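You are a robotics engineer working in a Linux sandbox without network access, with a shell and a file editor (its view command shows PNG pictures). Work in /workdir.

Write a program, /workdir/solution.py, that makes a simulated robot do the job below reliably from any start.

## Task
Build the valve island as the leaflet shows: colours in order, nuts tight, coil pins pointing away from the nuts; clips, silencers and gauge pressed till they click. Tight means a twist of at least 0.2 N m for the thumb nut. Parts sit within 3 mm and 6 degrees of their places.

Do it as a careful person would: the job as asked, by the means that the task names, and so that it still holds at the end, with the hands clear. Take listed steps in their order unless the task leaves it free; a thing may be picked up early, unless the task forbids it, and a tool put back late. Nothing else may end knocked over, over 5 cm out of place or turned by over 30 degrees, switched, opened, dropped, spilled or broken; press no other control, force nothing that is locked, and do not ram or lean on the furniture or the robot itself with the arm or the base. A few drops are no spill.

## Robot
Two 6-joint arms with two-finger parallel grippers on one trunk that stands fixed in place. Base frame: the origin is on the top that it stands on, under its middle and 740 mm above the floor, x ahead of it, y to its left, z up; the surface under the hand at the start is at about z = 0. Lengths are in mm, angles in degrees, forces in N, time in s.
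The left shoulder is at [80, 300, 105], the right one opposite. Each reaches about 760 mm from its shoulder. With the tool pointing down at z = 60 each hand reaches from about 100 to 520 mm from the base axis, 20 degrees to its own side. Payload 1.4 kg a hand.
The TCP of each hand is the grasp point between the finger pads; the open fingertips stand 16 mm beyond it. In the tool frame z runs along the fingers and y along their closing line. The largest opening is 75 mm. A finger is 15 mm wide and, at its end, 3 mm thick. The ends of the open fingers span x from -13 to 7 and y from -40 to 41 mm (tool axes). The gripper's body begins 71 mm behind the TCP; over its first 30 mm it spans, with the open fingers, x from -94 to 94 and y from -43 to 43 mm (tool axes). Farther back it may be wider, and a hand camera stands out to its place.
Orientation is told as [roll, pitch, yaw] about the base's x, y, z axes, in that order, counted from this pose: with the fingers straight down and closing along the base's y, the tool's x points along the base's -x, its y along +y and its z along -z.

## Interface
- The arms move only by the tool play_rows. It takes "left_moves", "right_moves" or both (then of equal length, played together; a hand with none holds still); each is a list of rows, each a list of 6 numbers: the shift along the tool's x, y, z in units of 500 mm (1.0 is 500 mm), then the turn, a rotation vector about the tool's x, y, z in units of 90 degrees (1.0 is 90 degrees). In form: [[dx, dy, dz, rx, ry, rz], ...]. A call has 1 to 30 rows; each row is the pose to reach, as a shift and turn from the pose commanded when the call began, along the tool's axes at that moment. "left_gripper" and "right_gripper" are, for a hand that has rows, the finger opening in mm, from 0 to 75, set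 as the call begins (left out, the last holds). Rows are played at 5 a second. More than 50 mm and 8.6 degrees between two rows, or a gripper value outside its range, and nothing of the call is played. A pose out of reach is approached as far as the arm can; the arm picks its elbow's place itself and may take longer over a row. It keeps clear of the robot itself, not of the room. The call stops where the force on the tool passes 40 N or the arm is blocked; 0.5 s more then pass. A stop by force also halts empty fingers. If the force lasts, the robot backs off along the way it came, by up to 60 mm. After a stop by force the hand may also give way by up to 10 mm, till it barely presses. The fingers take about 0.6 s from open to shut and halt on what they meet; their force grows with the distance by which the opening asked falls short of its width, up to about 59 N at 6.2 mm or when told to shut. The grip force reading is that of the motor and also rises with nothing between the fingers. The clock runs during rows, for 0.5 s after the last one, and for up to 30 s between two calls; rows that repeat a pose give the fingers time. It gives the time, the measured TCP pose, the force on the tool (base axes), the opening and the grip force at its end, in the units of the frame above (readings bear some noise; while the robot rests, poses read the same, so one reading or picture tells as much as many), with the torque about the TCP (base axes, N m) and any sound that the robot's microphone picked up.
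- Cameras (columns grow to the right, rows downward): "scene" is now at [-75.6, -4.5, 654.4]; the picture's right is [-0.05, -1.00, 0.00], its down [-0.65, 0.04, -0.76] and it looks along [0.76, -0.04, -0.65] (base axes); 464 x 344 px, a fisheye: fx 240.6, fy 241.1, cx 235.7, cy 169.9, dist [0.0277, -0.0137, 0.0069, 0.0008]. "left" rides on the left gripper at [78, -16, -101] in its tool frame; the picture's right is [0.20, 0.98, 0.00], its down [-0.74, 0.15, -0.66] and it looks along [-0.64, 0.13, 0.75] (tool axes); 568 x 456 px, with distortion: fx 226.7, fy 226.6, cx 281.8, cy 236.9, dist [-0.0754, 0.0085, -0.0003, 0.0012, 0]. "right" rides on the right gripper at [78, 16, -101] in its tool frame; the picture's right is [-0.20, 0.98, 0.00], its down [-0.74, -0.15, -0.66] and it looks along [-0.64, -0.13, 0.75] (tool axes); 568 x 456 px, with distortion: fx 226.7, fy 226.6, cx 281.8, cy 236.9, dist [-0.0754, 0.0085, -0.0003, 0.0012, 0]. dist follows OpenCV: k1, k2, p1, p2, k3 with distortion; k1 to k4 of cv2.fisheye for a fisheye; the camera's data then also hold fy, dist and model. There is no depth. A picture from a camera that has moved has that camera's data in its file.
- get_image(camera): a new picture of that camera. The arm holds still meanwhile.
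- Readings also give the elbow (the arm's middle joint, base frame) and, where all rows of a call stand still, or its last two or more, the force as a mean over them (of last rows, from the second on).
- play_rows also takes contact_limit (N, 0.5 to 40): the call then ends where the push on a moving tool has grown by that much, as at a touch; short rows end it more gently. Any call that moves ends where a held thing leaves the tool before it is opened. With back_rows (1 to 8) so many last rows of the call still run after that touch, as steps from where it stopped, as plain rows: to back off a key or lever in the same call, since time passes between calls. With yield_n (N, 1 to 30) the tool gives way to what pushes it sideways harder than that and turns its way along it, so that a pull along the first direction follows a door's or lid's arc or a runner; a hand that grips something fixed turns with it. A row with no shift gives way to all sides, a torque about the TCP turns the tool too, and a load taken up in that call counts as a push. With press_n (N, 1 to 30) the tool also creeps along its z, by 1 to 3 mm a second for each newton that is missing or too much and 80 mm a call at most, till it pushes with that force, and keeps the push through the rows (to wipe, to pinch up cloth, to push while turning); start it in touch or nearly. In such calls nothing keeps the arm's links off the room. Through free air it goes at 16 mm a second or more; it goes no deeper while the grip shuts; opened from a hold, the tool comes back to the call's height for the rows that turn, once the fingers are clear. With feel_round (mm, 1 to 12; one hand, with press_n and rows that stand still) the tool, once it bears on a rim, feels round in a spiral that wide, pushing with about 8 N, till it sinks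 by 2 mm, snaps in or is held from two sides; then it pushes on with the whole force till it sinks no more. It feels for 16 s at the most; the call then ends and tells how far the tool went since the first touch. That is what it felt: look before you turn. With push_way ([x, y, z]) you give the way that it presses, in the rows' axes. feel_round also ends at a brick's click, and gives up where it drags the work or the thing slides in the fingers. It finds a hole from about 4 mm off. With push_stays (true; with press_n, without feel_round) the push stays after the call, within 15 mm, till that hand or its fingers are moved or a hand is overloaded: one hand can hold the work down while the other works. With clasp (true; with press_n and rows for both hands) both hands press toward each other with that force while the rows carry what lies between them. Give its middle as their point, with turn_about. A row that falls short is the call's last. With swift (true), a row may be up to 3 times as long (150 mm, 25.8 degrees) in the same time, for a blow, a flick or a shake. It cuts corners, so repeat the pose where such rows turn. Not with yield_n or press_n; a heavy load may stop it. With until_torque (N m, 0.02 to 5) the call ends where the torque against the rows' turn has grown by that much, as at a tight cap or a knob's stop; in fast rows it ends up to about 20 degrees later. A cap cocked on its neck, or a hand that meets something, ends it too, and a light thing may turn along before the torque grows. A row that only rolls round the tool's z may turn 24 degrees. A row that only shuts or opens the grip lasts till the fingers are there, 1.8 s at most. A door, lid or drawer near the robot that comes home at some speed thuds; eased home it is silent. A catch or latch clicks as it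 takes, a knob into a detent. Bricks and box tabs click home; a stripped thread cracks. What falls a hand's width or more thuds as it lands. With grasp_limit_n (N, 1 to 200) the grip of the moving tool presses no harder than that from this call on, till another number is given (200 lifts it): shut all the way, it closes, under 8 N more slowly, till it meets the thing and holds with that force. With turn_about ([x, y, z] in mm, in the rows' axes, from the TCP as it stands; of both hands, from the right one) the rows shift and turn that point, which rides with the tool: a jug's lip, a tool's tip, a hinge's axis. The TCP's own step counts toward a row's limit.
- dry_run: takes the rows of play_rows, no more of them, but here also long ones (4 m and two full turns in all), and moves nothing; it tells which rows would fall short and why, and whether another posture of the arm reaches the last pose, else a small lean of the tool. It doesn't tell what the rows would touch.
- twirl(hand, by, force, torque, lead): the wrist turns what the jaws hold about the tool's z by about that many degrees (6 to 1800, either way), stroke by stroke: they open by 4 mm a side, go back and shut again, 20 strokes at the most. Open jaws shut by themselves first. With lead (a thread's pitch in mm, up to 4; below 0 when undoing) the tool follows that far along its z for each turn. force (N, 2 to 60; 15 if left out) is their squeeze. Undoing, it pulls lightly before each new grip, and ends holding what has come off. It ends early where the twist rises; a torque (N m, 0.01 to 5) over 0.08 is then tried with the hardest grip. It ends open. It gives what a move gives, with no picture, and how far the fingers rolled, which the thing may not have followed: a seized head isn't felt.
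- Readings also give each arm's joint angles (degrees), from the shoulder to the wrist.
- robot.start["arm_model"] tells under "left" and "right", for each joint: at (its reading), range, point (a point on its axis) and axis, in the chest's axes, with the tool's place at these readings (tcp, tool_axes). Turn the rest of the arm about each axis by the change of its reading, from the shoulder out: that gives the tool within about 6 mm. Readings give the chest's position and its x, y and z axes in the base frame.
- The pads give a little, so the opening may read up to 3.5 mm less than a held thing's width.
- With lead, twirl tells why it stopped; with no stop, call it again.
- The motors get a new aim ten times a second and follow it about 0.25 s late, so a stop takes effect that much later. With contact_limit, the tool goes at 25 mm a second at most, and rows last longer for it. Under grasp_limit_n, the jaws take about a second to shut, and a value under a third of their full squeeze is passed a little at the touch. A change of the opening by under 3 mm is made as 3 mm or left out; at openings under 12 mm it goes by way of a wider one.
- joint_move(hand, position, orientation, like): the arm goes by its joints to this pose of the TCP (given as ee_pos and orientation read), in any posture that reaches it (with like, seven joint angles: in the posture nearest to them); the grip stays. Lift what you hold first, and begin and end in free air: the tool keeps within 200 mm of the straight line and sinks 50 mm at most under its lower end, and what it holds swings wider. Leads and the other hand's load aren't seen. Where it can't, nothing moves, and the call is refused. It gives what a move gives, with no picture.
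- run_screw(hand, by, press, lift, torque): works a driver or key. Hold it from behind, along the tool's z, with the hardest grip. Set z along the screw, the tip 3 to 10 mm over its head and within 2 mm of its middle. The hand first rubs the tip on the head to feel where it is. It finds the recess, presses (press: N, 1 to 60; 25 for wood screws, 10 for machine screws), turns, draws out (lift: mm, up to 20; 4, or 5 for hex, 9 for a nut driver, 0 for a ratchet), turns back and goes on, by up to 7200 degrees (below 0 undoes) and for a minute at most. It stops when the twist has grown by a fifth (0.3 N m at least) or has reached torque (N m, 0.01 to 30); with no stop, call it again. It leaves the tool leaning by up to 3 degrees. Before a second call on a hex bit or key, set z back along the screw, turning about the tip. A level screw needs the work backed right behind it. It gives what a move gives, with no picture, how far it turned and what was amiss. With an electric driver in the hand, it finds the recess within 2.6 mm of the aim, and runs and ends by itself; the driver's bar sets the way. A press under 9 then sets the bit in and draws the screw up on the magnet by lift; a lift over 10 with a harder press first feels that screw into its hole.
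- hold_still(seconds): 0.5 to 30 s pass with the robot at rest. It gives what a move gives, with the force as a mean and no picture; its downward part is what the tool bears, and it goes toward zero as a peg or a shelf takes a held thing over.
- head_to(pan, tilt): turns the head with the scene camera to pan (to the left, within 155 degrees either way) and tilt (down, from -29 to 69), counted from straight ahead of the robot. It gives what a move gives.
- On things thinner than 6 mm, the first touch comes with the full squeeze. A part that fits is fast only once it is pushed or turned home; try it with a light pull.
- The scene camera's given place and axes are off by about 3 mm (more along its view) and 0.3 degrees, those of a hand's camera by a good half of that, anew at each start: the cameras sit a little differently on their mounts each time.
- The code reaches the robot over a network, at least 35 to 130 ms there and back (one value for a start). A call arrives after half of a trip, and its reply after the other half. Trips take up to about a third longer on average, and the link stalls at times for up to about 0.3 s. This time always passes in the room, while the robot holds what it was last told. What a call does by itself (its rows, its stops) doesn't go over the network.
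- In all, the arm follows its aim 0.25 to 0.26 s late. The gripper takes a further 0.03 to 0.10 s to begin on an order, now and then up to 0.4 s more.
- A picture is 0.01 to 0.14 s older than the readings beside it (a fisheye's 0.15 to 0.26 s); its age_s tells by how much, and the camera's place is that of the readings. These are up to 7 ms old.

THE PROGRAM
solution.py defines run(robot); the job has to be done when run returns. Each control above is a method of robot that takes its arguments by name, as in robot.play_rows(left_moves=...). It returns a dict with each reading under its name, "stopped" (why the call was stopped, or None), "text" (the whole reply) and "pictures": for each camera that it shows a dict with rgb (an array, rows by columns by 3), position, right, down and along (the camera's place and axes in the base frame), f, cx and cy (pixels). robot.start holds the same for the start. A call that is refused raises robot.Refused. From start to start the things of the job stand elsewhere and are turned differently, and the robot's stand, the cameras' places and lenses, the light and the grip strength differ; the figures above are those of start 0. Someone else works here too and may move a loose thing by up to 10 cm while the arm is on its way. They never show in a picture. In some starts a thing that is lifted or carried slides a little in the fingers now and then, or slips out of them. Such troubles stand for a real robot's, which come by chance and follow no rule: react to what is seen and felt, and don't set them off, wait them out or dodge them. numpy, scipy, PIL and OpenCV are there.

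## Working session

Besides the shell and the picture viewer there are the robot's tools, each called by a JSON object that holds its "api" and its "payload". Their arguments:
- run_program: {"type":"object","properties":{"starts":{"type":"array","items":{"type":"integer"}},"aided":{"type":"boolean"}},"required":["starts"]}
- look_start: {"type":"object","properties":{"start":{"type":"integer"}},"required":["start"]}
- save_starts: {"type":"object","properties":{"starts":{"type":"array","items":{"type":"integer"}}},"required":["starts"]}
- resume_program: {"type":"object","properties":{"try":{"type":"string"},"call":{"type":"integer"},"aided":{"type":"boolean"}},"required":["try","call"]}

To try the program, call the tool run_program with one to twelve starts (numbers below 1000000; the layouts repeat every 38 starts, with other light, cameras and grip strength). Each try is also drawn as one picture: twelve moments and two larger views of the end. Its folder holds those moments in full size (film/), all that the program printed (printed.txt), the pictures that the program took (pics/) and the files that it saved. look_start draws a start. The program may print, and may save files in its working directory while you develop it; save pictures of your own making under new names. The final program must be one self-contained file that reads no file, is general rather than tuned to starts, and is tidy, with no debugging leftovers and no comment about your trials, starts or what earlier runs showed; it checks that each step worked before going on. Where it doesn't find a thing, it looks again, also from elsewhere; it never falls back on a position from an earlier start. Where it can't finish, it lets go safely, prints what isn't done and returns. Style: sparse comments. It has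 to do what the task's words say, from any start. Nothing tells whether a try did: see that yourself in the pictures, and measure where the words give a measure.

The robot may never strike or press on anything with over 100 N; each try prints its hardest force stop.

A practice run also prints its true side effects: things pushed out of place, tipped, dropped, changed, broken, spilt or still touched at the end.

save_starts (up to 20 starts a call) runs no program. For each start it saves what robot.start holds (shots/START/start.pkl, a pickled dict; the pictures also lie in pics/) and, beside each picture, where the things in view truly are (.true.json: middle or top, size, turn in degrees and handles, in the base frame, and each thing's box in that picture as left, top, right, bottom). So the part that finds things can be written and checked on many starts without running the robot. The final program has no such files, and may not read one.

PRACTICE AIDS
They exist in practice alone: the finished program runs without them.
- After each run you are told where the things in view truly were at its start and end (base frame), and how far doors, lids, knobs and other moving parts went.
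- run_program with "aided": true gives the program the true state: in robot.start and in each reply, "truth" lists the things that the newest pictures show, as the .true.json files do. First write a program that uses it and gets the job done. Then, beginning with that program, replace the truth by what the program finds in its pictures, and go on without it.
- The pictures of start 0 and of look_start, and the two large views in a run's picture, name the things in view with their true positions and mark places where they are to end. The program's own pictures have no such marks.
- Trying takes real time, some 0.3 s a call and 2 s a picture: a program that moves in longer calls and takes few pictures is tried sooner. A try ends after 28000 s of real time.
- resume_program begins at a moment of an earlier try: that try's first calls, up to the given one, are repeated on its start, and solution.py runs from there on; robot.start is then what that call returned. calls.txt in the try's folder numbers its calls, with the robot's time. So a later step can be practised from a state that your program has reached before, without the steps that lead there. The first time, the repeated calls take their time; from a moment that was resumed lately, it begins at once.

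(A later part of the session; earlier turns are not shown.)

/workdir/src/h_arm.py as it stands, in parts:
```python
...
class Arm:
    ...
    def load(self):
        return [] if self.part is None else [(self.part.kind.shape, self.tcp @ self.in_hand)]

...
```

```bash
cd /workdir && cat src/c_parts.py src/i_detect.py src/g_space.py
```

```text
# ---------------------------------------------------------------- the kit

STATIONS = 114.9 - 54.0 * np.arange(4)
DECK, STUD_X, STUD_TOP, TUBE_X, TUBE_TOP = 32.0, -23.9, 76.2, 22.1, 100.5
PORTS = [(27.9, -92.0, BLUE), (-27.9, -92.0, BLUE), (0.0, -126.8, RED)]
PORT_TOP = 46.5


def manifold_shape():
    solids = [box((-44.5, 44.5), (-149.3, 149.3), (4, DECK), STEEL, MIRROR)]
    for y in STATIONS:
        solids += [box((-15.85, 14.15), (y - 15, y + 15), (DECK, DECK + 0.1), DARK),
                   rod((STUD_X, y, DECK), STUD_TOP - DECK, 3, MIRROR), rod((TUBE_X, y, DECK), 7.8, 3, MIRROR)]
        for d in (-10, 10):
            solids += [rod((-44.5, y + d, 14.4), 6.5, 7, BRASS, -EX, lines=False),
                       rod((-51, y + d, 14.4), 4.9, 5.8, BLUE, -EX)]
    solids.append(rod((0, -149.3, 16), 11, 7, BLUE, -EY, lines=False))
    for x, y, paint in PORTS:
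        less = float(paint == RED)
        solids += [rod((x, y, DECK), 11.9, 8.3 - less, BRASS), rod((x, y, DECK + 11.9), 2.6, 7.9 - less, paint),
                   rod((x, y, PORT_TOP), 0.1, 3.8 - less, HOLE)]
    return Shape(solids)


def valve_shape(paint):
    labels = [box((-20, 20.8), sorted((16 * s, 16.1 * s)), (11, 24), WHITE) for s in (-1, 1)]
    return Shape([box((-38, 38), (-16, 16), (0, 30), paint, MIRROR if paint == STEEL else paint),
                  rod((TUBE_X, 0, 30), 38.5, 4.9, MIRROR), rod((STUD_X, 0, 30), 0.1, 3.15, HOLE),
                  rod((-1.5, 8.7, 30), 0.3, 2.7, YELLOW), *labels], 1.8)


def coil_shape(paint):
    pins = [box((19.8, 29.2), (y - 0.4, y + 0.4), (9, 15.3), STEEL) for y in (-5.6, 5.6)]
    return Shape([box((-15, 17), (-14, 14), (0, 30), paint), box((17, 19.8), (-10, 10), (4, 25.6), paint),
                  rod((0, 0, 30), 0.1, 5.25, HOLE), rod((0, 0, 0), 0.1, 5.25, HOLE, -EZ), *pins,
                  box((19.8, 29.2), (-3.1, 3.1), (21.6, 22.4), STEEL),
                  box((-15.1, -15), (-11, 11), (12, 23.5), WHITE)], 1.5)


MANIFOLD = manifold_shape()
NUT = Shape([rod((0, 0, 0), 6.4, 7, BRASS), rod((0, 0, 6.4), 11.2, 13, BRASS), rod((0, 0, 17.9), 0.1, 3.1, HOLE),
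             rod((0, 0, 0), 0.1, 3.1, HOLE, -EZ)], 1.5)
CLIP = Shape([rod((0, 0, 0), 13.3, 10, YELLOW), rod((0, 0, 0), 0.1, 5, HOLE, -EZ)], 1.5)
SILENCER = Shape([rod((0, 0, 0), 13.2, 4, DARK), rod((0, 0, 13.2), 7.3, 9, DARK), rod((0, 0, 20.5), 26.5, 8.8, WHITE)],
                 1.5)
GAUGE = Shape([rod((0, 0, 0), 14, 3, BRASS), rod((0, 0, 14), 11, 7, BRASS), rod((0, 0, 25), 18.4, 21, DARK),
               rod((0, 0, 43.5), 0.1, 18.7, WHITE)], 1.8)
LEAFLET = Shape([box((0, 1), (-210.5, 210.5), (0, 300), WHITE)], 8)
RAIL = Shape([box((-15, 15), (-78, 78), (0, 19), WHITE), box((-11, 11), (-92, 92), (0, 2), WHITE)]
             + [rod((0, y, 19), 0.1, 4 if y else 3, HOLE) for y in (-62, 0, 62)], 3)
STAND = Shape([rod((0, 0, 0), 25, 52, DARK), rod((0, 0, 0), 520, 24, DARK, ry(-12)[:3, 2])]
              + [box((22, 98), (y - 102, y + 102), (0, 8), DARK) for y in (-300, 300)]
              + [rod((60, y, 0), 135, 40, DARK) for y in (-300, 300)], 40)


class Kind:
    """A sort of part. rests: how it can lie, the usual ways first.

    holds: (point, closing line, width, depth in the fingers); the first closing line is the one to fit it by.
    """

    def __init__(self, name, shape, paint, turned, tips, usual, holds):
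        self.name, self.shape, self.paint, self.turned, self.usual, self.holds = name, shape, paint, turned, usual, holds
        self.rests = []
        for tip in tips:
            spots = apply(tip, shape.rims[:, 0])
            middle = (spots.min(0) + spots.max(0)) / 2
            self.rests.append(shift(-middle[0], -middle[1], -spots[:, 2].min()) @ tip)

    def yaws(self, rest, step):
        return [0] if self.turned and abs(self.rests[rest][2, 2]) > 0.9 else range(0, 360, step)


def valve_kind(name, paint):
    return Kind(name + ' valve', valve_shape(paint), paint, False, [rx(0), rx(90), rx(-90), ry(90), ry(-90)], 1,
                [((0, 0, 15), EY, 32, 7), ((-18, 0, 15), EY, 32, 7), ((TUBE_X, 0, 50), EX, 9.8, 8)])


def coil_kind(name, paint):
    return Kind(name + ' coil', coil_shape(paint), paint, False, [rx(0), rx(90), rx(-90), ry(-90), rx(180)], 1,
                [((0, 0, 16), EY, 28, 7), ((1, 0, 15), EZ, 30, 7), ((7.1, 0, 14), EX, 44.2, 7)])


VALVES = {name: valve_kind(name, paint) for name, paint in (('blue', BLUE), ('silver', STEEL), ('red', RED))}
COILS = {name: coil_kind(name, paint) for name, paint in (('black', DARK), ('green', GREEN))}
THUMB_NUT = Kind('thumb nut', NUT, BRASS, True, [rx(0), ry(90), rx(180), ry(47)], 1,
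                 [((0, 0, 12), EY, 26, 9), ((0, 0, 8), EY, 26, 10)])
COIL_CLIP = Kind('clip', CLIP, YELLOW, True, [rx(0), ry(90), rx(180)], 1,
                 [((0, 0, 9), EY, 20, 10), ((0, 0, 4), EY, 20, 11)])
PLUG_SILENCER = Kind('silencer', SILENCER, WHITE, True, [ry(90), rx(0), rx(180)], 1,
                     [((0, 0, 33), EY, 17.6, 10.5), ((0, 0, 23.5), EZ, 47, 10.5)])
PLUG_GAUGE = Kind('gauge', GAUGE, DARK, True, [rx(0), ry(90), rx(180), ry(54)], 2, [((0, 0, 33), EY, 42, 8)])
KINDS = [*VALVES.values(), *COILS.values(), THUMB_NUT, COIL_CLIP, PLUG_SILENCER, PLUG_GAUGE]


class Seat:
    """A part's place on the manifold. travel: how far it slides on. mouth: its point that meets first."""

    def __init__(self, kind, where, spot, travel, mouth=(0, 0, 0), leans=(-65, 40)):
        self.kind, self.name, self.pose, self.travel = kind, f'{kind.name} {where}', shift(*spot), travel
        self.mouth, self.leans, self.island = mouth, leans, None


def leaflet_steps():
    """The seats in the leaflet's order, each with the island as it is by then, and the finished island."""
    stations = [(f'on station {k + 1}', y) for k, y in enumerate(STATIONS)]
    seats = [Seat(VALVES[colour], where, (0, y, DECK), STUD_TOP - DECK, (STUD_X, 0, 0))
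             for colour, (where, y) in zip(('blue', 'silver', 'red', 'silver'), stations)]
    seats += [Seat(THUMB_NUT, where, (STUD_X, y, 62), STUD_TOP - 62, leans=(0, 0)) for where, y in stations]
    seats += [Seat(COILS[colour], where, (TUBE_X, y, 62), TUBE_TOP - 62)
              for colour, (where, y) in zip(('black', 'green', 'green', 'black'), stations)]
    seats += [Seat(COIL_CLIP, where, (TUBE_X, y, 92), TUBE_TOP - 92) for where, y in stations]
    seats += [Seat(PLUG_GAUGE if paint == RED else PLUG_SILENCER, f'in port {k + 1}', (x, y, PORT_TOP - 13), 13)
              for k, (x, y, paint) in enumerate(PORTS)]
    island = MANIFOLD
    for seat in seats:
        seat.island = island
        island = Shape(island.solids + [placed(seat.pose, solid) for solid in seat.kind.shape.solids])
    return seats, island


SEATS, FINISHED = leaflet_steps()

TIP = 14.3


def finger_piece(side, width, *levels):
    """A piece of a finger between two levels, each (z, back x, front x, inner y, outer y)."""
    return block([(level[1 + i], side * (width / 2 + level[3 + j]), level[0])
                  for i in (0, 1) for j in (0, 1) for level in levels], DARK)


@functools.lru_cache(maxsize=64)
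def fingers(width):
    """The fingers as the hand's camera sees them."""
    rib = [(-62.3, -1.7, 6.3, 0, 25.2), (-54.5, -1.7, 6.3, 0, 25.2), (-12.3, -1.7, 6.3, 0, 7.6),
           (TIP, -1.7, 6.3, 0, 2.85)]
    plate = [(-34.1, -47.8, -1.7, 2, 5), (TIP, -6.6, -1.7, 0, 2.85)]
    return Shape([finger_piece(side, width, *pair) for side in (-1, 1) for pair in (*zip(rib, rib[1:]), plate)], 3)


@functools.lru_cache(maxsize=64)
def finger_screen(width):
    """All that the fingers may hide."""
    levels = [(-72, -94, 7.5, 0, 27), (-54.5, -78, 7, 0, 26), (-12.3, -29.5, 6.6, 0, 8), (TIP + 0.3, -6.9, 6.6, 0, 3.2)]
    return Shape([finger_piece(side, width, *pair) for side in (-1, 1) for pair in zip(levels, levels[1:])], 20)


# ---------------------------------------------------------------- finding loose parts

# paint, share, mean tone and its deviations, once the mat has been brought to its usual colour
TONES = np.array([
    (MAT, 1.0, 2.72, -0.325, -0.22, 0.10, 0.025, 0.02), (MAT, 0.15, 2.52, -0.31, -0.22, 0.10, 0.04, 0.03),
    (STEEL, 0.8, 2.90, -0.11, -0.115, 0.12, 0.035, 0.03), (STEEL, 0.2, 2.60, -0.15, -0.14, 0.15, 0.06, 0.04),
    (DARK, 0.6, 2.30, -0.12, -0.10, 0.15, 0.06, 0.04), (DARK, 0.4, 2.10, -0.24, -0.18, 0.15, 0.08, 0.06),
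    (RED, 1.0, 2.55, 0.55, -0.18, 0.20, 0.20, 0.05), (BLUE, 1.0, 2.55, -0.48, 0.28, 0.20, 0.06, 0.12),
    (GREEN, 0.85, 2.54, -0.70, -0.45, 0.18, 0.10, 0.055), (GREEN, 0.15, 2.75, -0.50, -0.34, 0.08, 0.06, 0.04),
    (YELLOW, 0.5, 2.85, 0.02, -1.00, 0.07, 0.05, 0.28), (YELLOW, 0.35, 2.58, -0.05, -0.95, 0.10, 0.07, 0.28),
    (YELLOW, 0.15, 3.02, -0.08, -0.35, 0.06, 0.04, 0.20), (BRASS, 0.45, 2.70, 0.04, -0.65, 0.08, 0.04, 0.10),
    (BRASS, 0.4, 2.45, -0.10, -0.63, 0.09, 0.07, 0.12), (BRASS, 0.15, 2.93, -0.04, -0.40, 0.09, 0.05, 0.20),
    (WHITE, 0.55, 2.98, -0.10, -0.11, 0.10, 0.035, 0.03), (WHITE, 0.45, 2.65, -0.16, -0.15, 0.13, 0.05, 0.04),
    (MIRROR, 0.6, 2.57, -0.30, -0.22, 0.10, 0.05, 0.035), (MIRROR, 0.4, 2.70, -0.13, -0.13, 0.25, 0.06, 0.05),
    (HOLE, 1.0, 2.05, -0.25, -0.30, 0.20, 0.40, 0.30)], np.float32)
GRAIN = 2.0


def paint_gains(tones):
    """For each paint, how much better it explains a pixel than bare mat does, from -1 to 1."""
    squares = (((tones[..., None, :] - TONES[:, 2:5]) / TONES[:, 5:]) ** 2).sum(-1)
    odds = TONES[:, 1] / TONES[:, 5:].prod(1) / (1 + squares / 6) ** 4.5
    odds = odds @ (TONES[:, :1] == np.arange(len(PAINT))).astype(np.float32)
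    fitness = np.log(0.05 + odds / odds.max(-1, keepdims=True))
    return (fitness - fitness[..., :1]) / 3


def patch_points(centre, ray, rows, columns):
    right = unit(np.cross(ray, EZ + 1e-4 * EX))
    down = np.cross(ray, right)
    i, j = np.mgrid[-rows:rows + 1, -columns:columns + 1] * GRAIN
    return centre + i[..., None] * down + j[..., None] * right


@functools.lru_cache(maxsize=None)
def template(kind, rest, yaw, slope, distance):
    """The paints of a part seen from the -x side: which they are, and a mask for each."""
    pose, ray = rz(yaw) @ kind.rests[rest], ry(slope)[:3, 0]
    centre, half = apply(pose, kind.shape.middle), int(kind.shape.radius * 1.1 / GRAIN) + 1
    eye = centre - distance * ray
    points = patch_points(centre, ray, half, half)
    paint = cast([(kind.shape, pose)], eye, unit(points.reshape(-1, 3) - eye))[1].reshape(points.shape[:2])
    a, b = (int(half - np.abs(k - half).max()) for k in np.nonzero(paint))
    paint = paint[a:len(paint) - a, b:len(paint) - b]
    paints = np.unique(paint[paint > 0])
    return paints, (paint[..., None] == paints).astype(np.float32), centre


class Part:
    def __init__(self, kind, rest, pose, quality=1.0, distance=0.0):
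        self.kind, self.rest, self.pose, self.quality, self.distance = kind, rest, pose, quality, distance
        self.trust, self.seen_by, self.failures = quality, None, 0

    @property
    def body(self):
        return self.kind.shape, self.pose

    @property
    def centre(self):
        return apply(self.pose, self.kind.shape.middle)


def spread_about(T, deviations):
    """Covariance in a body's own axes, from deviations along the axes of T (given in the body's frame)."""
    A = np.zeros((6, 6))
    A[:3, :3] = A[3:, 3:] = T[:3, :3]
    A[:3, 3:] = np.radians(np.cross(T[:3, 3], T[:3, :3].T).T)
    return A @ np.diag(np.square(deviations)) @ A.T


def lying_spread(kind, pose, along, up, tilt, yaw):
    """Covariance, in its own axes, of a part that lies on the bench."""
    return spread_about(inv(pose) @ shift(apply(pose, kind.shape.middle)), (along, along, up, tilt, tilt, yaw))


class Finder:
    """Explains what isn't mat in a view by parts. screens: bodies that are known and may hide things."""

    def __init__(self, view, screens, bounds, reach):
        self.view, self.screens, self.eye = view, screens, view.pose[:3, 3]
        self.rgb = (view.rgb * (PAINT[MAT] / mat_colour(view))).astype(np.float32)
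        grid = np.stack(np.meshgrid(*(np.arange(1, n, 3) for n in view.size)), -1)
        spots = view.at_height(grid, 0.0)
        clear = ((spots[:, :2] > bounds[:, 0] + 8) & (spots[:, :2] < bounds[:, 1] - 8)).all(1)
        clear &= norm(spots - self.eye, axis=1) < reach
        clear[clear] = cast(screens, self.eye, unit(spots[clear] - self.eye))[2] < 0
        clear = cv2.resize(clear.reshape(grid.shape[:2]).astype(np.uint8), None, fx=3, fy=3, interpolation=0)
        clear = np.pad(clear, (0, 3), 'edge')[:view.size[1], :view.size[0]]
        self.clear = cv2.erode(clear, np.ones((5, 5) if view.fisheye else (9, 9))) * (view.blind == 0)
        self.clear[self.rgb.max(2) < 4] = 0
        off = tone(cv2.GaussianBlur(self.rgb, None, 0.6)) - tone(PAINT[MAT])
        self.odd = ((norm(off[..., 1:], axis=2) > 0.12) | (off[..., 0] < -0.36)).astype(np.uint8)

    def sees(self, part):
        """The share of a part that would be in plain sight."""
        pixels = self.view.pixels(apply(part.pose, part.kind.shape.rims[::4, 0]))
        return float((self.view.inside(pixels) & (nearest(self.clear, pixels) > 0)).mean())

    def parts(self, kinds, near=None, within=np.inf, any_way=False):
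        found, free = [], self.clear.copy()
        count, labels = cv2.connectedComponents(cv2.dilate(self.odd * free, np.ones((3, 3))))
        for label in range(1, count):
            blob = (labels == label).astype(np.uint8)
            for _ in range(4):
                pixels = np.argwhere(cv2.erode(blob * self.odd * free, np.ones((2, 2))))[:, ::-1]
                if len(pixels) < 4:
                    break
                spots = self.view.at_height(pixels[::len(pixels) // 200 + 1], 12.0)
                area = len(pixels) * (norm(spots.mean(0) - self.eye) / self.view.focus[0]) ** 2
                if area < 50 or (near is not None and norm(spots[:, :2] - near[:2], axis=1).min() > within):
                    break
                part = self.explain(spots, blob, free, kinds, any_way)
                if part is None:
                    break
                found.append(part)
                free *= 1 - self.cover(part)
        return found

    def cover(self, part):
        mask = np.zeros_like(self.clear)
        for solid in part.kind.shape.solids:
            outline = self.view.pixels(apply(part.pose, solid['spots']))
            cv2.fillConvexPoly(mask, cv2.convexHull(np.rint(outline).astype(np.int32)), 1)
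        return cv2.dilate(mask, np.ones((3, 3) if self.view.fisheye else (7, 7)))

    def explain(self, spots, blob, free, kinds, any_way):
        centre = np.median(spots, 0)
        ray, distance = unit(centre - self.eye), norm(centre - self.eye)
        half = int(min(norm(spots - centre, axis=1).max() + 62, 150) / GRAIN)
        points = patch_points(centre, ray, half, half)
        pixels = self.view.pixels(points)
        known = self.view.inside(pixels, 1) & (nearest(free, pixels) > 0)
        gains = paint_gains(tone(sample(self.rgb, pixels))) * known[..., None]
        own = nearest(cv2.dilate(blob, np.ones((5, 5))), pixels) > 0
        gains = np.where(own[..., None], gains, np.minimum(gains, 0.1)).astype(np.float32)
        amounts = np.maximum(gains[own], 0).sum(0)
        kinds = [k for k in kinds if amounts[k.paint] > 0.2 * amounts.max()]
        angles = int(round(angle(ray, ray * (1, 1, 0)) / 10)) * 10, 200 if distance < 270 else 380 if distance < 550 else 800
        worth, best, closely = 0.0, None, any_way and not self.view.fisheye
        for unusual in (False, True):
            guesses, more = [], []
            for kind, rest in ((k, r) for k in kinds for r in range(len(k.rests)) if (r >= k.usual) == unusual):
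                found = self.match(kind, rest, gains, points, bearing(ray), angles)
                guesses += found[:1] + [f for f in found if abs(wrap(f[1] - found[0][1])) > 60][:2]
                more += found * bool(closely and best and kind is best.kind and kind.turned)
            guesses = sorted(guesses, key=lambda guess: -guess[0])[:9 if unusual else 5] + more
            score, part = max((self.judge(*guess[2:], gains, points, known) for guess in guesses),
                              key=lambda j: j[0] * (j[1].quality if unusual else 1), default=(0.0, None))
            if score > 0 and (best is None or (0.93 if closely else 0.8) * score * part.quality > worth * best.quality):
                worth, best = score, part
            if not any_way and (self.view.fisheye or best and best.quality > 0.55):
                break
        return best if worth > 12 and best.quality > 0.2 else None

    def match(self, kind, rest, gains, points, heading, angles):
        """The likeliest place of a part for each yaw, the best first."""
        found = []
        for yaw in kind.yaws(rest, 20):
            paints, masks, centre = template(kind, rest, yaw, *angles)
            scores = cv2.matchTemplate(np.ascontiguousarray(gains[..., paints[:4]]),
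                                       np.ascontiguousarray(masks[..., :4]), cv2.TM_CCORR)
            _, score, _, (j, i) = cv2.minMaxLoc(scores)
            way = points[i + len(masks) // 2, j + masks.shape[1] // 2] - self.eye
            spot = self.eye + way * (centre[2] - self.eye[2]) / min(way[2], -1.0)
            found.append((score, yaw, kind, rest, shift(spot[0], spot[1]) @ rz(heading + yaw) @ kind.rests[rest]))
        return sorted(found, key=lambda f: -f[0])

    def judge(self, kind, rest, pose, gains, points, known):
        reaches = (2, 1.5, 1.5) if self.view.fisheye else (6, 4, 3, 2)
        fit = Fit(self.view, kind.shape, pose, lying_spread(kind, pose, 6, 1.5, 0.5, 12), self.screens, reaches)
        paint = cast([(kind.shape, fit.pose)], self.eye, unit(points.reshape(-1, 3) - self.eye))[1]
        cells = np.flatnonzero(paint)
        score = gains.reshape(len(paint), -1)[cells, paint[cells]].sum()
        telling = paint[cells] != MIRROR
        shown = known.ravel()[cells][telling].sum()
        quality = min(score / (shown + 0.25 * (telling.sum() - shown) + 1), 1.0) * np.sqrt(fit.score)
        part = Part(kind, rest, fit.pose, quality, norm(fit.pose[:3, 3] - self.eye))
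        return score * (0.5 + 0.5 * fit.score), part


# ---------------------------------------------------------------- clearances


def hull(shape, pose):
    """A shape's solids as rows of (frame, half sizes, is round)."""
    out = []
    for s in shape.blocks:
        low, high = s['corners'].min(0), s['corners'].max(0)
        if (high - low).min() > 0.5:
            out.append(slab(*zip(low, high), pose))
    for s in shape.rods:
        if s['length'] > 0.5:
            out.append(post(*apply(pose, [s['foot'], s['foot'] + s['axis'] * s['length']]), s['radius']))
    return out


def slab(x, y, z, T=np.eye(4)):
    spans = np.array([x, y, z], float)
    return T @ shift(spans.mean(1)), np.ptp(spans, axis=1) / 2, False


def post(a, b, radius):
    a, b = np.array([a, b], float)
    return shift((a + b) / 2) @ swing(EZ, b - a), np.array([radius, radius, norm(b - a) / 2]), True


class Room:
    """Obstacles, for distances from balls (rows of x, y, z, radius)."""

    def __init__(self, solids):
        self.frames, self.half, self.round = (np.array(column) for column in zip(*solids))

    def distances(self, points, which=slice(None)):
        frames, half = self.frames[which], self.half[which]
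        local = np.abs((points[None] - frames[:, None, :3, 3]) @ frames[:, :3, :3])
        rods = self.round[which]
        local[rods, :, 0], local[rods, :, 1] = np.hypot(local[rods, :, 0], local[rods, :, 1]), 0
        beyond = local - half[:, None]
        return np.sqrt((np.maximum(beyond, 0) ** 2).sum(2)) + np.minimum(beyond.max(2), 0)

    def clearance(self, groups, enough=15.0):
        least = enough
        for balls in groups:
            middle = balls[:, :3].mean(0)
            reach = (norm(balls[:, :3] - middle, axis=1) + balls[:, 3]).max()
            near = np.flatnonzero(self.distances(middle[None])[:, 0] < reach + least)
            if len(near):
                least = min(least, (self.distances(balls[:, :3], near) - balls[:, 3]).min())
        return least


def moved(T, balls):
    return np.c_[apply(T, balls[:, :3]), balls[:, 3]]


def beads(a, b, radius):
    count = int(norm(np.subtract(b, a)) / (0.7 * radius)) + 2
    return np.c_[np.linspace(a, b, count), np.full(count, radius)]


def finger_skin(levels, step):
    """Points on a finger of the +y side, shut."""
    out = []
    for z in levels:
        back = np.interp(z, (-64, -34, TIP), (-92, -48, -6.6))
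        thick = np.interp(z, (-54.5, -12.3, TIP), (25.2, 7.6, 2.85))
        xs = np.linspace(back, 6.3, int((6.3 - back) / step) + 2)
        out += [(x, y, z, 0) for x in xs for y in np.linspace(0, thick, int(thick / step / 1.5) + 2)]
    return np.array(out)


SKINS = finger_skin(np.linspace(TIP, -20, 10), 4.0), finger_skin(np.linspace(-26, -70, 7), 8.0)
PALM = np.concatenate([beads((x, -30, -86), (x, 30, -86), 18) for x in (-80, -56, -32, -8)])


@functools.lru_cache(maxsize=64)
def hand_balls(side, width):
    """Fingertips, finger roots, and the body with its camera, in the tool's axes and with a margin."""
    groups = [np.concatenate([(skin + [0, width / 2, 0, margin]) * [1, s, 1, 1] for s in (-1, 1)])
              for skin, margin in zip(SKINS, (0, 1.5))]
    camera = (84, -17 * side, -108)
    body = [PALM, beads((-44, 0, -125), (-44, 0, -166), 42), beads((0, 0, -125), camera, 14), [(*camera, 24)]]
    return groups + [np.concatenate(body) + [0, 0, 0, 4]]


def arm_balls(frames):
    elbow, wrist, hand = (frames[k][:3, 3] for k in (2, 3, 4))
    bend = apply(frames[2], (-60, 0, 20))
    return np.concatenate([beads(elbow, bend, 56), beads(bend, wrist, 42), beads(wrist, hand, 46),
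                           beads(apply(frames[3], (35, 0, -30)), apply(frames[4], (45, 0, 0)), 38)])


def arm_solids(frames):
    return [post(frames[1][:3, 3], apply(frames[1], (0, 0, 320)), 55),
            post(*apply(frames[2], [(-45, 0, -50), (-60, 0, 290)]), 58),
            slab((-135, 110), (-65, 65), (-270, 15), frames[6])]


def arm_screens(side, frames, width):
    """Bodies that stand for an arm in pictures taken from elsewhere."""
    ends = [(apply(frames[1], (0, 0, -20)), apply(frames[1], (0, 0, 310)), 46),
            (*apply(frames[2], [(0, 0, -45), (-60, 0, 70)]), 60), (*apply(frames[2], [(-60, 0, 0), (-60, 0, 290)]), 44),
            (apply(frames[3], (20, 0, 40)), apply(frames[4], (20, 0, -20)), 70),
            (*apply(frames[6], [(-44, 0, -160), (-44, 0, -62)]), 72),
            (*apply(frames[6], [(-10, 0, -108), (112, -20 * side, -104)]), 30)]
    links = Shape([rod(a, norm(b - a), radius, DARK, unit(b - a)) for a, b, radius in ends], 60)
    return [(links, np.eye(4))] + [(finger_screen(round(width + d)), frames[6] @ shift(0, 0, 4)) for d in (-12, 0, 12)]
```

```bash
cd /workdir && cat x4.py; for f in an33.py an34.py an35.py an36.py; do echo "--- $f"; cat $f; done | cut -c1-220; python - <<'E'
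import pickle,collections,re
log,_=pickle.load(open('runs/013_start2/log.pkl','rb'))
c=collections.Counter(re.sub(r'\d+','N',o.get('text',o.get('refused','')))[:400] for n,k,o in log if n=='dry_run')
for t,n in c.most_common(12): print(n,repr(t))
E
```

```text
import pickle
def run(robot):
    W = Builder(robot); out = []; rng = np.random.default_rng(1)
    for arm in W.arms:
        arm.jump(TUCKED + (arm.side * 45, 0, 0, 0, 0, 0))
    for arm in W.arms:
        arm.jump(TUCKED + (0, 10, 10, -10, 0, 0))
        for n in range(450):
            heading, yaw, lean, z = rng.uniform(-115, 115), rng.uniform(-110, 110) * rng.choice([0.4, 1]), rng.uniform(-50, 40), rng.choice([20, 20, 35, 60, 90, 130, 180])
            near = rng.uniform(190, 300)
            Ts = np.array([shift(arm.foot[0], arm.foot[1]) @ rz(heading) @ shift(near - 6 * k, 0, z) @ rz(yaw) @ ry(lean) @ DOWN for k in range(28)])
            q = solve_joints(arm.foot, Ts); ok = np.minimum(q - LOWEST, HIGHEST - q).min(1) > 1
            if not ok[0]: continue
            m = len(ok) if ok.all() else int(np.argmin(ok))
            via = [chain(arm.foot, (solve_joints(arm.foot, arm.aim) + q[0]) / 2)[6]]
            rows = [(gap(arm.aim, T) / ROW_UNITS).tolist() for T in via + list(Ts[:m])]
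            try: r = robot.dry_run(**{arm.name + '_moves': rows})['text']
            except robot.Refused as e: r = 'REFUSED ' + str(e)
            out.append((arm.name, q[:m], r))
        arm.jump(TUCKED + (arm.side * 45, 0, 0, 0, 0, 0))
    pickle.dump(out, open('dry.pkl', 'wb')); print(len(out))
--- an33.py
from dev import *
import re
D=pickle.load(open('runs/012_start0/dry.pkl','rb'))
B=[];F=[]
for n,q,t in D:
    side=1 if n=='left' else -1
    m=re.search(r"\(row (\d+): the arm would meet the robot's body; short by ([\d.]+)",t)
    if m and int(m[1])>3:
        k=int(m[1])-2; f=min(float(m[2])/6,1.5); B.append((side,q[k]+(q[k-1]-q[k])*f))
        F+= [(side,q[j]) for j in range(0,k-3,4)]
    elif 'every row' in t: F.append((side,q[-1]))
print(len(B),len(F))
def feats(side,q):
    foot=np.array([60,300.*side,105]); fr=chain(foot,q); g=[moved(fr[6],b) for b in hand_balls(side,50)]
    body=g[2]; cam=body[-1:]; palm=body[:len(PALM)]; motor=body[len(PALM):len(PALM)+3]; ab=arm_balls(fr)
    up=Room([post(fr[1][:3,3],fr[2][:3,3],34)]); ft=Room([post((60,300*side,0),(60,300*side,135),40)]); pole=Room(hull(STAND,np.eye(4))[2:4])
    return [r.clearance([b],500) for r in (up,ft) for b in (cam,palm,motor,g[1])]+[pole.clearance([body,ab],500),*fr[6][:3,3],*q]
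X=np.array([feats(*b) for b in B]); Y=np.array([feats(*b) for b in F])
names='up-cam up-palm up-motor up-fing ft-cam ft-palm ft-motor ft-fing pole'.split()
for j,n in enumerate(names): print(n,np.percentile(X[:,j],[0,10,25,50,75,90,100]).round(0),'free min',np.sort(Y[:,j])[:4].round(0))
m=X[:,:9].min(1); print(np.percentile(m,[0,10,25,50,75,90,95,98,100]),np.bincount(X[:,:9].argmin(1)))
pickle.dump((B,F),open('self.pkl','wb'))
--- an34.py
from dev import *
B,F=pickle.load(open('self.pkl','rb'))
S=np.array([b[0] for b in B]); Q=np.array([b[1] for b in B])
fr=[chain(np.zeros(3),q*(0,1,1,1,1,1)) for q in Q]
T=np.array([f[6] for f in fr]); W=np.array([f[4][:3,3] for f in fr])
r=np.hypot(T[:,0,3],T[:,1,3])
G=[abs(Q[:,5])<35,(abs(Q[:,5])>=35)&(abs(Q[:,5])<70),abs(Q[:,5])>=70]
ims=[plot([(Q[g,5]*S[g],r[g]) for g in G],460,330,'r vs J6*side'),
plot([(Q[g,0]*S[g],r[g]) for g in G],460,330,'r vs J1*side'),
plot([(r[g],T[g,2,3]+105) for g in G],460,330,'z vs r'),
plot([(W[g,0],W[g,2]) for g in G],460,330,'wrist z vs x'),
plot([(Q[g,2],Q[g,3]) for g in G],460,330,'J4 vs J3'),
plot([(Q[g,2],Q[g,1]) for g in G],460,330,'J2 vs J3')]
save('a',grid(ims,3))
--- an35.py
from dev import *
from scipy.optimize import least_squares
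B,F=pickle.load(open('self.pkl','rb'))
def prep(L):
    out=[]
    for s,q in L:
        q=q*(s,1,1,1,s,s); fr=chain(np.zeros(3),q); out.append([fr[6],inv(fr[0])@fr[6],inv(fr[1])@fr[6]])
    return np.array(out)
B=[b for b in B if b[1][2]>110]; F=[f for f in F if f[1][2]>115]
TB,TF=prep(B),prep(F); print(len(B),len(F))
def seg(P,a,b):
    d=b-a; t=np.clip(((P-a)@d)/(d@d),0,1); return norm(P-a-t[...,None]*d,axis=-1)
def dist(p,T,K,full=False):
    H=p[:4*K].reshape(K,4); o=p[4*K:]
    P=np.einsum('nfij,kj->nfki',T[...,:3,:],np.c_[H[:,:3],np.ones(K)])
    d=np.stack([seg(P[:,0],np.array([o[0],0,-105]),np.array([o[0],0,o[1]]))-o[2],
       seg(P[:,1],np.array([o[3],-o[4],o[5]]),np.array([o[3],o[4],o[5]]))-o[6],
       seg(P[:,2],np.array([o[7],0,0]),np.array([o[8],0,264]))-o[9]],1)-H[:,3]
    return d if full else d.reshape(len(T),-1).min(1)
best=None; rng=np.random.default_rng(0)
for trial in range(14):
    H=np.array([(84,-17,-108,30),(40,0,-110,30),(-44,30,-100,35),(-44,-30,-100,35),(0,0,-20,25),(-44,0,-160,40)],float); K=len(H)
    p0=np.r_[H.ravel(),0,-40,45,10,15,0,45,0,0,34]; s=np.r_[np.tile([25,25,25,15],K),10,20,15,15,15,15,15,10,10,10]
    f=lambda p: np.r_[dist(p,TB,K),np.minimum(dist(p,TF,K),0),(p-p0)/s]
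    r=least_squares(f,p0+rng.normal(size=len(p0))*s*.6*(trial>0),loss='soft_l1',f_scale=2,max_nfev=60)
    if best is None or r.cost<best.cost: best=r
    print(round(r.cost),end=' ',flush=True)
p=best.x; print(); print(p[:4*K].reshape(K,4).round(0),p[4*K:].round(0))
d=dist(p,TB,K); print(np.percentile(d,[0,2,10,25,50,75,90,95,98,99,100]).round(1),np.sort(dist(p,TF,K))[:8])
print(np.bincount(dist(p,TB,K,True).reshape(len(d),-1).argmin(1),minlength=3*K).reshape(3,K))
for k in np.argsort(-d)[:8]: print(d[k].round(0),B[k][0],B[k][1].round(0))
--- an36.py
from dev import *
from scipy.optimize import least_squares
B,F=pickle.load(open('self.pkl','rb'))
def prep(L):
    out=[]
    for s,q in L:
        q=q*(s,1,1,1,s,s); fr=chain(np.zeros(3),q); out.append([fr[6],inv(fr[1])@fr[6],inv(fr[1])@fr[4]])
    return np.array(out)[...,:3,:]
B=[b for b in B if b[1][2]>110]; F=[f for f in F if f[1][2]>122]
TB,TF=prep(B),prep(F); print(len(B),len(F))
def dist(p,T,K,full=False):
    H=p[:4*K].reshape(K,4); o=p[4*K:]
    P=T[:,:2]@np.c_[H[:,:3],np.ones(K)].T
    a,b=P[:,0],P[:,1]
    d=np.stack([np.sqrt(a[:,0]**2+a[:,1]**2+np.maximum(a[:,2]-o[0],0)**2)-o[1],
       np.sqrt((b[:,0]-o[2])**2+b[:,1]**2+np.minimum(b[:,2]-o[3],0)**2)-o[4],
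       np.sqrt(b[:,0]**2+(np.maximum(np.abs(b[:,1])-o[5],0))**2+b[:,2]**2)-o[6]],1)-H[:,3]
    return d if full else d.reshape(len(T),-1).min(1)
best=None; rng=np.random.default_rng(0)
for trial in range(25):
    H=np.array([(84,-17,-108,30),(40,0,-110,30),(-44,30,-100,35),(-44,-30,-100,35),(0,0,-20,25),(-44,0,-160,40)],float); K=len(H)
    p0=np.r_[H.ravel(),-40,45,0,0,34,15,45]; s=np.r_[np.tile([25,25,25,20],K),20,15,10,20,10,10,15]
    f=lambda p: np.r_[dist(p,TB,K),np.minimum(dist(p,TF,K),0),(p-p0)/s]
    r=least_squares(f,p0+np.clip(rng.normal(size=len(p0)),-2,2)*s*(trial>0),loss='soft_l1',f_scale=2,max_nfev=40,bounds=(p0-3*s,p0+3*s))
    if best is None or r.cost<best.cost: best=r
    print(round(r.cost),end=' ',flush=True)
p=best.x; print(); print(p[:4*K].reshape(K,4).round(0),p[4*K:].round(0))
d=dist(p,TB,K); print(np.percentile(d,[0,2,10,25,50,75,90,95,98,99,100]).round(1),np.sort(dist(p,TF,K))[:8])
print(np.bincount(dist(p,TB,K,True).reshape(len(d),-1).argmin(1),minlength=3*K).reshape(3,K))
Q=np.array([q*(s,1,1,1,s,s) for s,q in B])
def X(Q,use):
    c,s=np.cos(np.radians(Q[:,5])),np.sin(np.radians(Q[:,5])); Z=np.c_[np.ones(len(Q)),Q[:,use]/50,c,s]
    return np.stack([Z[:,i]*Z[:,j] for i in range(Z.shape[1]) for j in range(i+1)],1)
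for use in ([3,4],[1,3,4],[0,1,3,4]):
    A=X(Q,use); w=np.linalg.lstsq(A,Q[:,2],rcond=None)[0]; print(use,np.percentile(A@w-Q[:,2],[0,2,10,50,90,98,100]).round(1))
7748 "left hand would fall short: row N, N (row N: the arm would meet the robot's body; short by N.N mm and N.N degrees; no clear posture reaches the last pose from here)"
2169 "left hand would fall short: row N, N, N, N (row N: the arm would meet the robot's body; short by N.N mm and N.N degrees; no clear posture reaches the last pose from here)"
861 "left hand would fall short: row N (row N: the arm would meet the robot's body; short by N.N mm and N.N degrees; no clear posture reaches the last pose from here; it does with the tool turned by [-N.N, N.N, -N.N] degrees about the base axes)"
823 "left hand would fall short: row N (row N: the arm would meet the robot's body; short by N.N mm and N.N degrees; no clear posture reaches the last pose from here)"
611 "left hand would fall short: row N, N, N (row N: the arm would meet the robot's body; short by N.N mm and N.N degrees; no clear posture reaches the last pose from here)"
523 'left hand would fall short: row N, N, N (row N: joint N at its end (N is at the shoulder); short by N.N mm and N.N degrees; no clear posture reaches the last pose from here)'
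373 'left hand would fall short: row N, N, N (row N: joint N, N at its end (N is at the shoulder); short by N.N mm and N.N degrees; no clear posture reaches the last pose from here)'
366 "left hand would fall short: row N (row N: the arm would meet the robot's body; short by N.N mm and N.N degrees; no clear posture reaches the last pose from here; it does with the tool turned by [N.N, N.N, -N.N] degrees about the base axes)"
201 'every row is in reach'
122 'left hand would fall short: row N, N (row N: joint N, N at its end (N is at the shoulder); short by N.N mm and N.N degrees; no clear posture reaches the last pose from here; it does with the tool turned by [-N.N, N.N, -N.N] degrees about the base axes)'
108 'left hand would fall short: row N, N (row N: joint N, N at its end (N is at the shoulder); short by N.N mm and N.N degrees; no clear posture reaches the last pose from here)'
95 "left hand would fall short: row N, N, N, N, N (row N: the arm would meet the robot's body; short by N.N mm and N.N degrees; no clear posture reaches the last pose from here)"
```

```bash
cd /workdir && cat an32.py an31.py tr.py | cut -c1-200
```

```text
"""plans for parts in odd rests"""
from dev import *
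import pickle,sys,time
exec(open('rec.py').read().split('def _snap')[1].join(['def _snap','']).split('_lean =')[0])
class R:
    def dry_run(s,**k): return dict(text="ok")
    Refused=KeyError
def world(run,k):
    log,notes=pickle.load(open(run+'/log.pkl','rb')); r=R(); r.start=unpack(log[0][2]); W=Builder(r)
    n=next(n for n in notes if n[1]=='seat' and n[2]==k); _restore(W,n[3],k)
    for a in W.arms: a.reading=a.park-a.fault(a.park)
    return W
lean=lambda T: int(round(np.degrees(np.arcsin(T[2,0]))))
if __name__=='__main__':
  W=world('runs/011_start0',12); W.loose=[]
  for si in map(int,sys.argv[1:]):
    seat=SEATS[si]; kind=seat.kind
    for rest in range(len(kind.rests)):
        out=[]
        for yaw in list(kind.yaws(rest,90)):
            part=Part(kind,rest,shift(300,-560)@rz(yaw+20)@kind.rests[rest]); s=''
            for step in range(5):
                W.loose=[part]; _,plan=W.choose(seat,[part],(DIRECT,DETOUR,ROUGH))
                if plan.pick is None: s+=' NONE'; break
                s+=f' {plan.pick.arm.name[0]}{lean(plan.pick.tool)}/{lean(plan.place.tool)}w{plan.pick.width:.0f}'+'R'*(plan.way==ROUGH)
                if plan.next_rest is None: break
                s+=f'>r{plan.next_rest}'; part=Part(kind,plan.next_rest,plan.place.part_pose)
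            out.append(s)
        print(kind.name,'r%d'%rest,' |'.join(out),flush=True)
"""rest discrimination on logged hand pictures"""
from dev import *
import pickle,sys,time
def views(run):
    log,notes=pickle.load(open(run+'/log.pkl','rb')); snap=None
    for n in notes:
        if n[1]=='seat': k,snap=n[2],n[3]
        if n[1]=='pic' and snap is not None:
            i=n[0]-1; o=unpack(log[i][2]); v=View(o['pictures'][n[2]]); v.pose=n[3]; v.blind[322:]=1
            x=snap['x']; M=snap['origin']@shift(*x[PLACE[:2]])@rz(x[PLACE[2]])
            screens=[(SEATS[k].island,M),(STAND,np.eye(4)),*zip((LEAFLET,RAIL),snap['furniture']),(finger_screen(round(n[5])),n[4])]
            yield i,v,o,screens,snap,n,k
NAMES={'thumb nut':'thumb nut','clip':'coil clip','silencer':'plug-in silencer','gauge':'pressure gauge'}
def tname(kind):
    return NAMES.get(kind.name) or kind.name.replace(' valve',' pilot valve').replace(' coil',' valve coil')
if __name__=='__main__':
    want=set(map(int,sys.argv[2:]))
    for i,v,o,screens,snap,n,k in views(sys.argv[1]):
        if i not in want: continue
        target=v.at_height(np.array([[272,206.]]),10)[0]; t0=time.time()
        F=Finder(v,screens,snap['mat'],460); J=[]
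        f=F.judge
        def judge(*a):
            w,p=f(*a); J.append((w,p)); return w,p
        F.judge=judge
        found=F.parts(KINDS,target,40,True); s=''
        for p in found:
            ts=[t for t in o['truth'] if norm(np.array(t['centre'][:2])-p.centre[:2])<20]
            if norm(p.centre-target)<70:
                best={}
                for w,q in J:
                    if norm(q.centre-p.centre)<15 and w>best.get((q.kind.name,q.rest),(0,))[0]: best[q.kind.name,q.rest]=(w,q.quality)
                s+=f' | {p.kind.name} r{p.rest} true {[(t["name"][-4:],t["tilt"]) for t in ts]} '+' '.join(f'{a[-3:]}{b}:{w:.0f}/{q:.2f}' for (a,b),(w,q) in best.items())
        print(i,'%.1fs'%(time.time()-t0),s)
from dev import *
SH={'blue pilot valve':valve_shape(BLUE),'red pilot valve':valve_shape(RED),'silver pilot valve':valve_shape(STEEL),'black valve coil':coil_shape(DARK),'green valve coil':coil_shape(GREEN),'thumb nut'
def tpose(t):
    c=t['centre']; n=t['name']
    if 'silencer' in n: return shift(c)@rz(t['yaw'])@rx(91)@shift(0,0,-23.5)
    return shift(c[0],c[1])@rz(t['yaw'])@shift(-7 if 'valve coil' in n else 0,0)
def truth(n):
    out={}
    for f in glob.glob(f'/workdir/shots/{n%38}/pics/*.true.json'):
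        for t in json.load(open(f))['things']:
            if t['name'] in SH and (t['tilt']<5 or 'silencer' in t['name']): out[tuple(t['centre'])]=(t['name'],tpose(t))
    return list(out.values())
def handviews():
    data=pickle.load(open('/workdir/cal.pkl','rb'))
    for d,rows in data.items():
        log,notes=getlog('/workdir/'+d); n=int(d.split('start')[1]); cal=[x for x in notes if x[1]=='cal']
        for r,x in zip(rows,cal):
            if r['score']<.8: continue
            v=View(unpack(log[x[0]-1][2])['pictures'][r['h']]); v.blind[322:]=1
            M=r['M'].copy(); M[2,3]=0; v.pose=M@r['camM']; v.M=M; v.tcp=v.pose@inv(r['mount']); v.hand=[(finger_screen(75.),v.tcp)]; v.n=n; v.h=r['h']
            yield v
```

```bash
cd /workdir && cat src/a_geom.py src/d_view.py | cut -c1-160
```

```text
"""Builds the valve island: valves, thumb nuts, coils, clips, silencers, gauge."""
import functools
import itertools

import cv2
import numpy as np
from scipy.spatial.transform import Rotation

# ---------------------------------------------------------------- frames (mm, degrees)

EX, EY, EZ = np.eye(3)
norm = np.linalg.norm


def turn(vector):
    out = np.eye(4)
    out[:3, :3] = cv2.Rodrigues(np.radians(np.asarray(vector, float)))[0]
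    return out


def turn_of(T):
    return Rotation.from_matrix(T[:3, :3]).as_rotvec(degrees=True)


def rx(a):
    return turn([a, 0, 0])


def ry(a):
    return turn([0, a, 0])


def rz(a):
    return turn([0, 0, a])


def shift(x, y=None, z=0.0):
    out = np.eye(4)
    out[:3, 3] = x if y is None else (x, y, z)
    return out


def inv(T):
    out = np.eye(4)
    out[:3, :3] = T[:3, :3].T
    out[:3, 3] = -T[:3, :3].T @ T[:3, 3]
    return out


def apply(T, points):
    return np.asarray(points, float) @ T[:3, :3].T + T[:3, 3]


def nudge(T, step):
    """T moved by a shift and a turn along its own axes."""
    return T @ shift(step[:3]) @ turn(step[3:])


def gap(A, B):
    """The step that takes A to B, along A's axes."""
    D = inv(A) @ B
    return np.r_[D[:3, 3], turn_of(D)]


def unit(v):
    return v / (norm(v, axis=-1, keepdims=True) + 1e-12)


def wrap(a):
    return (a + 180.0) % 360.0 - 180.0


def bearing(v):
    return np.degrees(np.arctan2(v[1], v[0]))


def angle(u, v):
    return np.degrees(np.arccos(np.clip(unit(u) @ unit(v), -1, 1)))


def swing(u, v):
    """The smallest turn that takes direction u to v."""
    axis = np.cross(u, v)
    return turn(unit(axis if norm(axis) > 1e-9 else np.cross(u, (0.3, 0.5, 0.7))) * angle(u, v))


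# ---------------------------------------------------------------- pictures

GAMMA = 2.0


class View:
    """A picture, its lens and the camera's pose."""

    def __init__(self, picture):
        self.rgb = np.asarray(picture['rgb'], np.float32)
        self.light = (self.rgb / 255) ** GAMMA
        self.size = np.array(self.rgb.shape[1::-1])
        self.focus = np.array([picture['f'], picture.get('fy', picture['f'])], float)
        self.centre = np.array([picture['cx'], picture['cy']], float)
        self.dist = np.r_[np.asarray(picture.get('dist', []), float), np.zeros(5)]
        self.fisheye = picture.get('model') == 'fisheye'
        u, _, vt = np.linalg.svd(np.array([picture['right'], picture['down'], picture['along']], float).T)
        self.pose = shift(picture['position'])
        self.pose[:3, :3] = u @ vt
        self.blind = np.zeros(self.rgb.shape[:2], np.uint8)

    def lens(self, local):
        d = self.dist
        if self.fisheye:
            r = norm(local[..., :2], axis=-1) + 1e-9
            t = np.arctan2(r, local[..., 2])
            flat = local[..., :2] * (t * np.polyval([d[3], d[2], d[1], d[0], 1], t * t) / r)[..., None]
        else:
            x, y = np.moveaxis(local[..., :2] / np.maximum(local[..., 2:], 1.0), -1, 0)
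            r2 = x * x + y * y
            k = np.polyval([d[4], d[1], d[0], 1], r2)
            flat = np.stack([x * k + 2 * d[2] * x * y + d[3] * (r2 + 2 * x * x),
                             y * k + d[2] * (r2 + 2 * y * y) + 2 * d[3] * x * y], -1)
        return np.clip(flat * self.focus + self.centre, -9e3, 9e3)

    def pixels(self, points):
        return self.lens(apply(inv(self.pose), points))

    def rays(self, pixels):
        K = np.array([[self.focus[0], 0, self.centre[0]], [0, self.focus[1], self.centre[1]], [0, 0, 1]])
        pixels = np.asarray(pixels, float).reshape(-1, 1, 2)
        if self.fisheye:
            flat = cv2.fisheye.undistortPoints(pixels, K, self.dist[:4])
        else:
            flat = cv2.undistortPointsIter(pixels, K, self.dist[:5], None, None, (3, 20, 1e-4))
        return unit(np.c_[flat[:, 0], np.ones(len(flat))]) @ self.pose[:3, :3].T

    def at_height(self, pixels, z):
        rays, eye = self.rays(pixels), self.pose[:3, 3]
        return eye + rays * ((z - eye[2]) / np.minimum(rays[:, 2], -0.05))[:, None]

    def inside(self, pixels, border=3):
        ok = ((pixels >= border) & (pixels <= self.size - 1 - border)).all(-1)
        return ok & (nearest(self.blind, pixels) == 0)


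def nearest(image, pixels):
    p = np.rint(pixels).astype(int)
    return image[np.clip(p[..., 1], 0, image.shape[0] - 1), np.clip(p[..., 0], 0, image.shape[1] - 1)]


def sample(image, pixels):
    grid = pixels.reshape(-1, pixels.shape[-2], 2).astype(np.float32)
    out = cv2.remap(image, grid, None, cv2.INTER_LINEAR, borderMode=cv2.BORDER_REPLICATE)
    return out.reshape(pixels.shape[:-1] + image.shape[2:])


def tone(rgb):
    """Colour as brightness (played down) and two ratios, which shade leaves alone."""
    v = np.log(rgb + 18.0)
    return np.stack([0.55 * v.mean(-1), v[..., 0] - v[..., 1], v[..., 2] - v[..., 1]], -1)


class Edges:
    """The edges of a shape that a view shows, with the change of colour expected across them."""

    def __init__(self, view, shape, pose, others=(), silhouette=False):
        eye = view.pose[:3, 3]
        points, tangents, shown = shape.outline(apply(inv(pose), eye))
        world = apply(pose, points)
        pixels = view.pixels(world)
        ids = np.flatnonzero(shown & view.inside(pixels))
        world, pixels, tangents = world[ids], pixels[ids], tangents[ids] @ pose[:3, :3].T
        along = view.pixels(world + 0.1 * tangents) - pixels
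        reach = norm(world - eye, axis=1)
        rays = (world - eye) / reach[:, None]
        aside = unit(np.cross(rays, tangents))
        normals = unit(along[:, ::-1] * [-1, 1])
        aside *= np.sign(((view.pixels(world + 0.1 * aside) - pixels) * normals).sum(1))[:, None]
        step = 1.3 / view.focus[0] * aside
        depth, paint, body = cast([(shape, pose), *others], eye, unit(np.concatenate([rays, rays - step, rays + step])))
        depth, paint, body = depth.reshape(3, -1), paint.reshape(3, -1), body.reshape(3, -1)
        hidden = (depth[0] < reach - 1.0) | ((body[1:] > 0) & (depth[1:] < reach - 4)).any(0)
        keep = ~hidden & (body[1:] == 0).any(0) & (norm(np.cross(rays, tangents), axis=1) > 0.25)
        if silhouette:
            keep &= (body[1:] != 0).any(0)
        self.ids, self.points, self.pixels, self.normals = ids[keep], points[ids[keep]], pixels[keep], normals[keep]
        self.paint, self.body = paint[1:, keep], body[1:, keep]
        change = tone(PAINT[self.paint[1]]) - tone(PAINT[self.paint[0]])
        change[(self.paint == HOLE).any(0), 1:] = 0
        self.sure = (self.paint != MIRROR).all(0) & (norm(change, axis=1) > 0.15)
        self.change = unit(change)
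        self.weight = np.where(self.sure, 1.0, 0.4) * np.clip(norm(along[keep], axis=1) * 10 * shape.spacing / 3, 0.1, 1)

    def profile(self, view, pixels, reach):
        """Edge strength, and plain contrast, at half-pixel steps along each normal."""
        steps = np.arange(-reach - 1, reach + 1.1, 0.5)
        line = pixels[:, None] + steps[None, :, None] * self.normals[:, None]
        side = self.normals[:, None, ::-1] * [-1, 1]
        colours = sum(sample(view.light, line + k * side) for k in (-0.8, 0, 0.8)) / 3
        tones = tone(255 * colours ** (1 / GAMMA))
        change = tones[:, 4:] - tones[:, :-4]
        size = norm(change, axis=2)
        agree = np.einsum('nsk,nk->ns', change, self.change) / (size + 1e-9)
        size *= np.where(self.sure[:, None], np.clip(0.35 + agree, 0.0, 1), 1)
        return steps[2:-2], size, norm(colours[:, 3:-1] - colours[:, 1:-3], axis=2)

    def match(self, view, pixels, reach):
        """Offset of the best picture edge from each point, and how much it is to be trusted."""
        steps, size, contrast = self.profile(view, pixels, reach)
        inner = contrast[:, 1:-1]
        peak = (inner >= contrast[:, :-2]) & (inner > contrast[:, 2:])
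        strength = size[:, 1:-1] / (size[:, 1:-1] + 0.12) * (size[:, 1:-1] > 0.035)
        k = (peak * strength * np.exp(-0.5 * (steps[1:-1] / (0.8 * reach)) ** 2)).argmax(1)
        rows = np.arange(len(k))
        a, b, c = contrast[rows, k], contrast[rows, k + 1], contrast[rows, k + 2]
        offset = steps[k + 1] + 0.25 * (a - c) / np.minimum(a - 2 * b + c, -1e-9) * peak[rows, k]
        return offset, peak[rows, k] * strength[rows, k]


class Fit:
    """A shape's pose refined on a view's edges. spread: 6 deviations of the guess, along its own axes."""

    def __init__(self, view, shape, guess, spread, others=(), reaches=(6, 4, 3, 2, 2), start=None, silhouette=False):
        self.pose, self.score, self.count = (guess if start is None else start), 0.0, 0
        spread = np.asarray(spread, float)
        prior = np.diag(1 / spread ** 2) if spread.ndim == 1 else np.linalg.inv(spread)
        self.info = prior
        for reach in reaches:
            edges = Edges(view, shape, self.pose, others, silhouette)
            self.count = len(edges.ids)
            if self.count < 8:
                self.score = 0.0
                return
            offset, trust = edges.match(view, edges.pixels, reach)
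            J = np.stack([((view.pixels(apply(nudge(self.pose, 0.01 * e), edges.points)) - edges.pixels)
                           * edges.normals).sum(1) * 100 for e in np.eye(6)], 1)
            step, drift = np.zeros(6), gap(guess, self.pose)
            for width in np.linspace(reach, max(reach / 3, 0.8), 5):
                w = edges.weight * trust / (1 + ((offset - J @ step) / width) ** 2) ** 2 / (0.35 * reach) ** 2
                self.info = J.T @ (w[:, None] * J) + prior
                step = np.linalg.solve(self.info, J.T @ (w * offset) - prior @ drift)
            self.pose = nudge(self.pose, step)
            good = np.minimum(trust * 2, 1) * np.exp(-0.5 * ((offset - J @ step) / 0.8) ** 2)
            self.score = float(good @ edges.weight / edges.weight.sum())
            self.edges, self.good = edges, good
```

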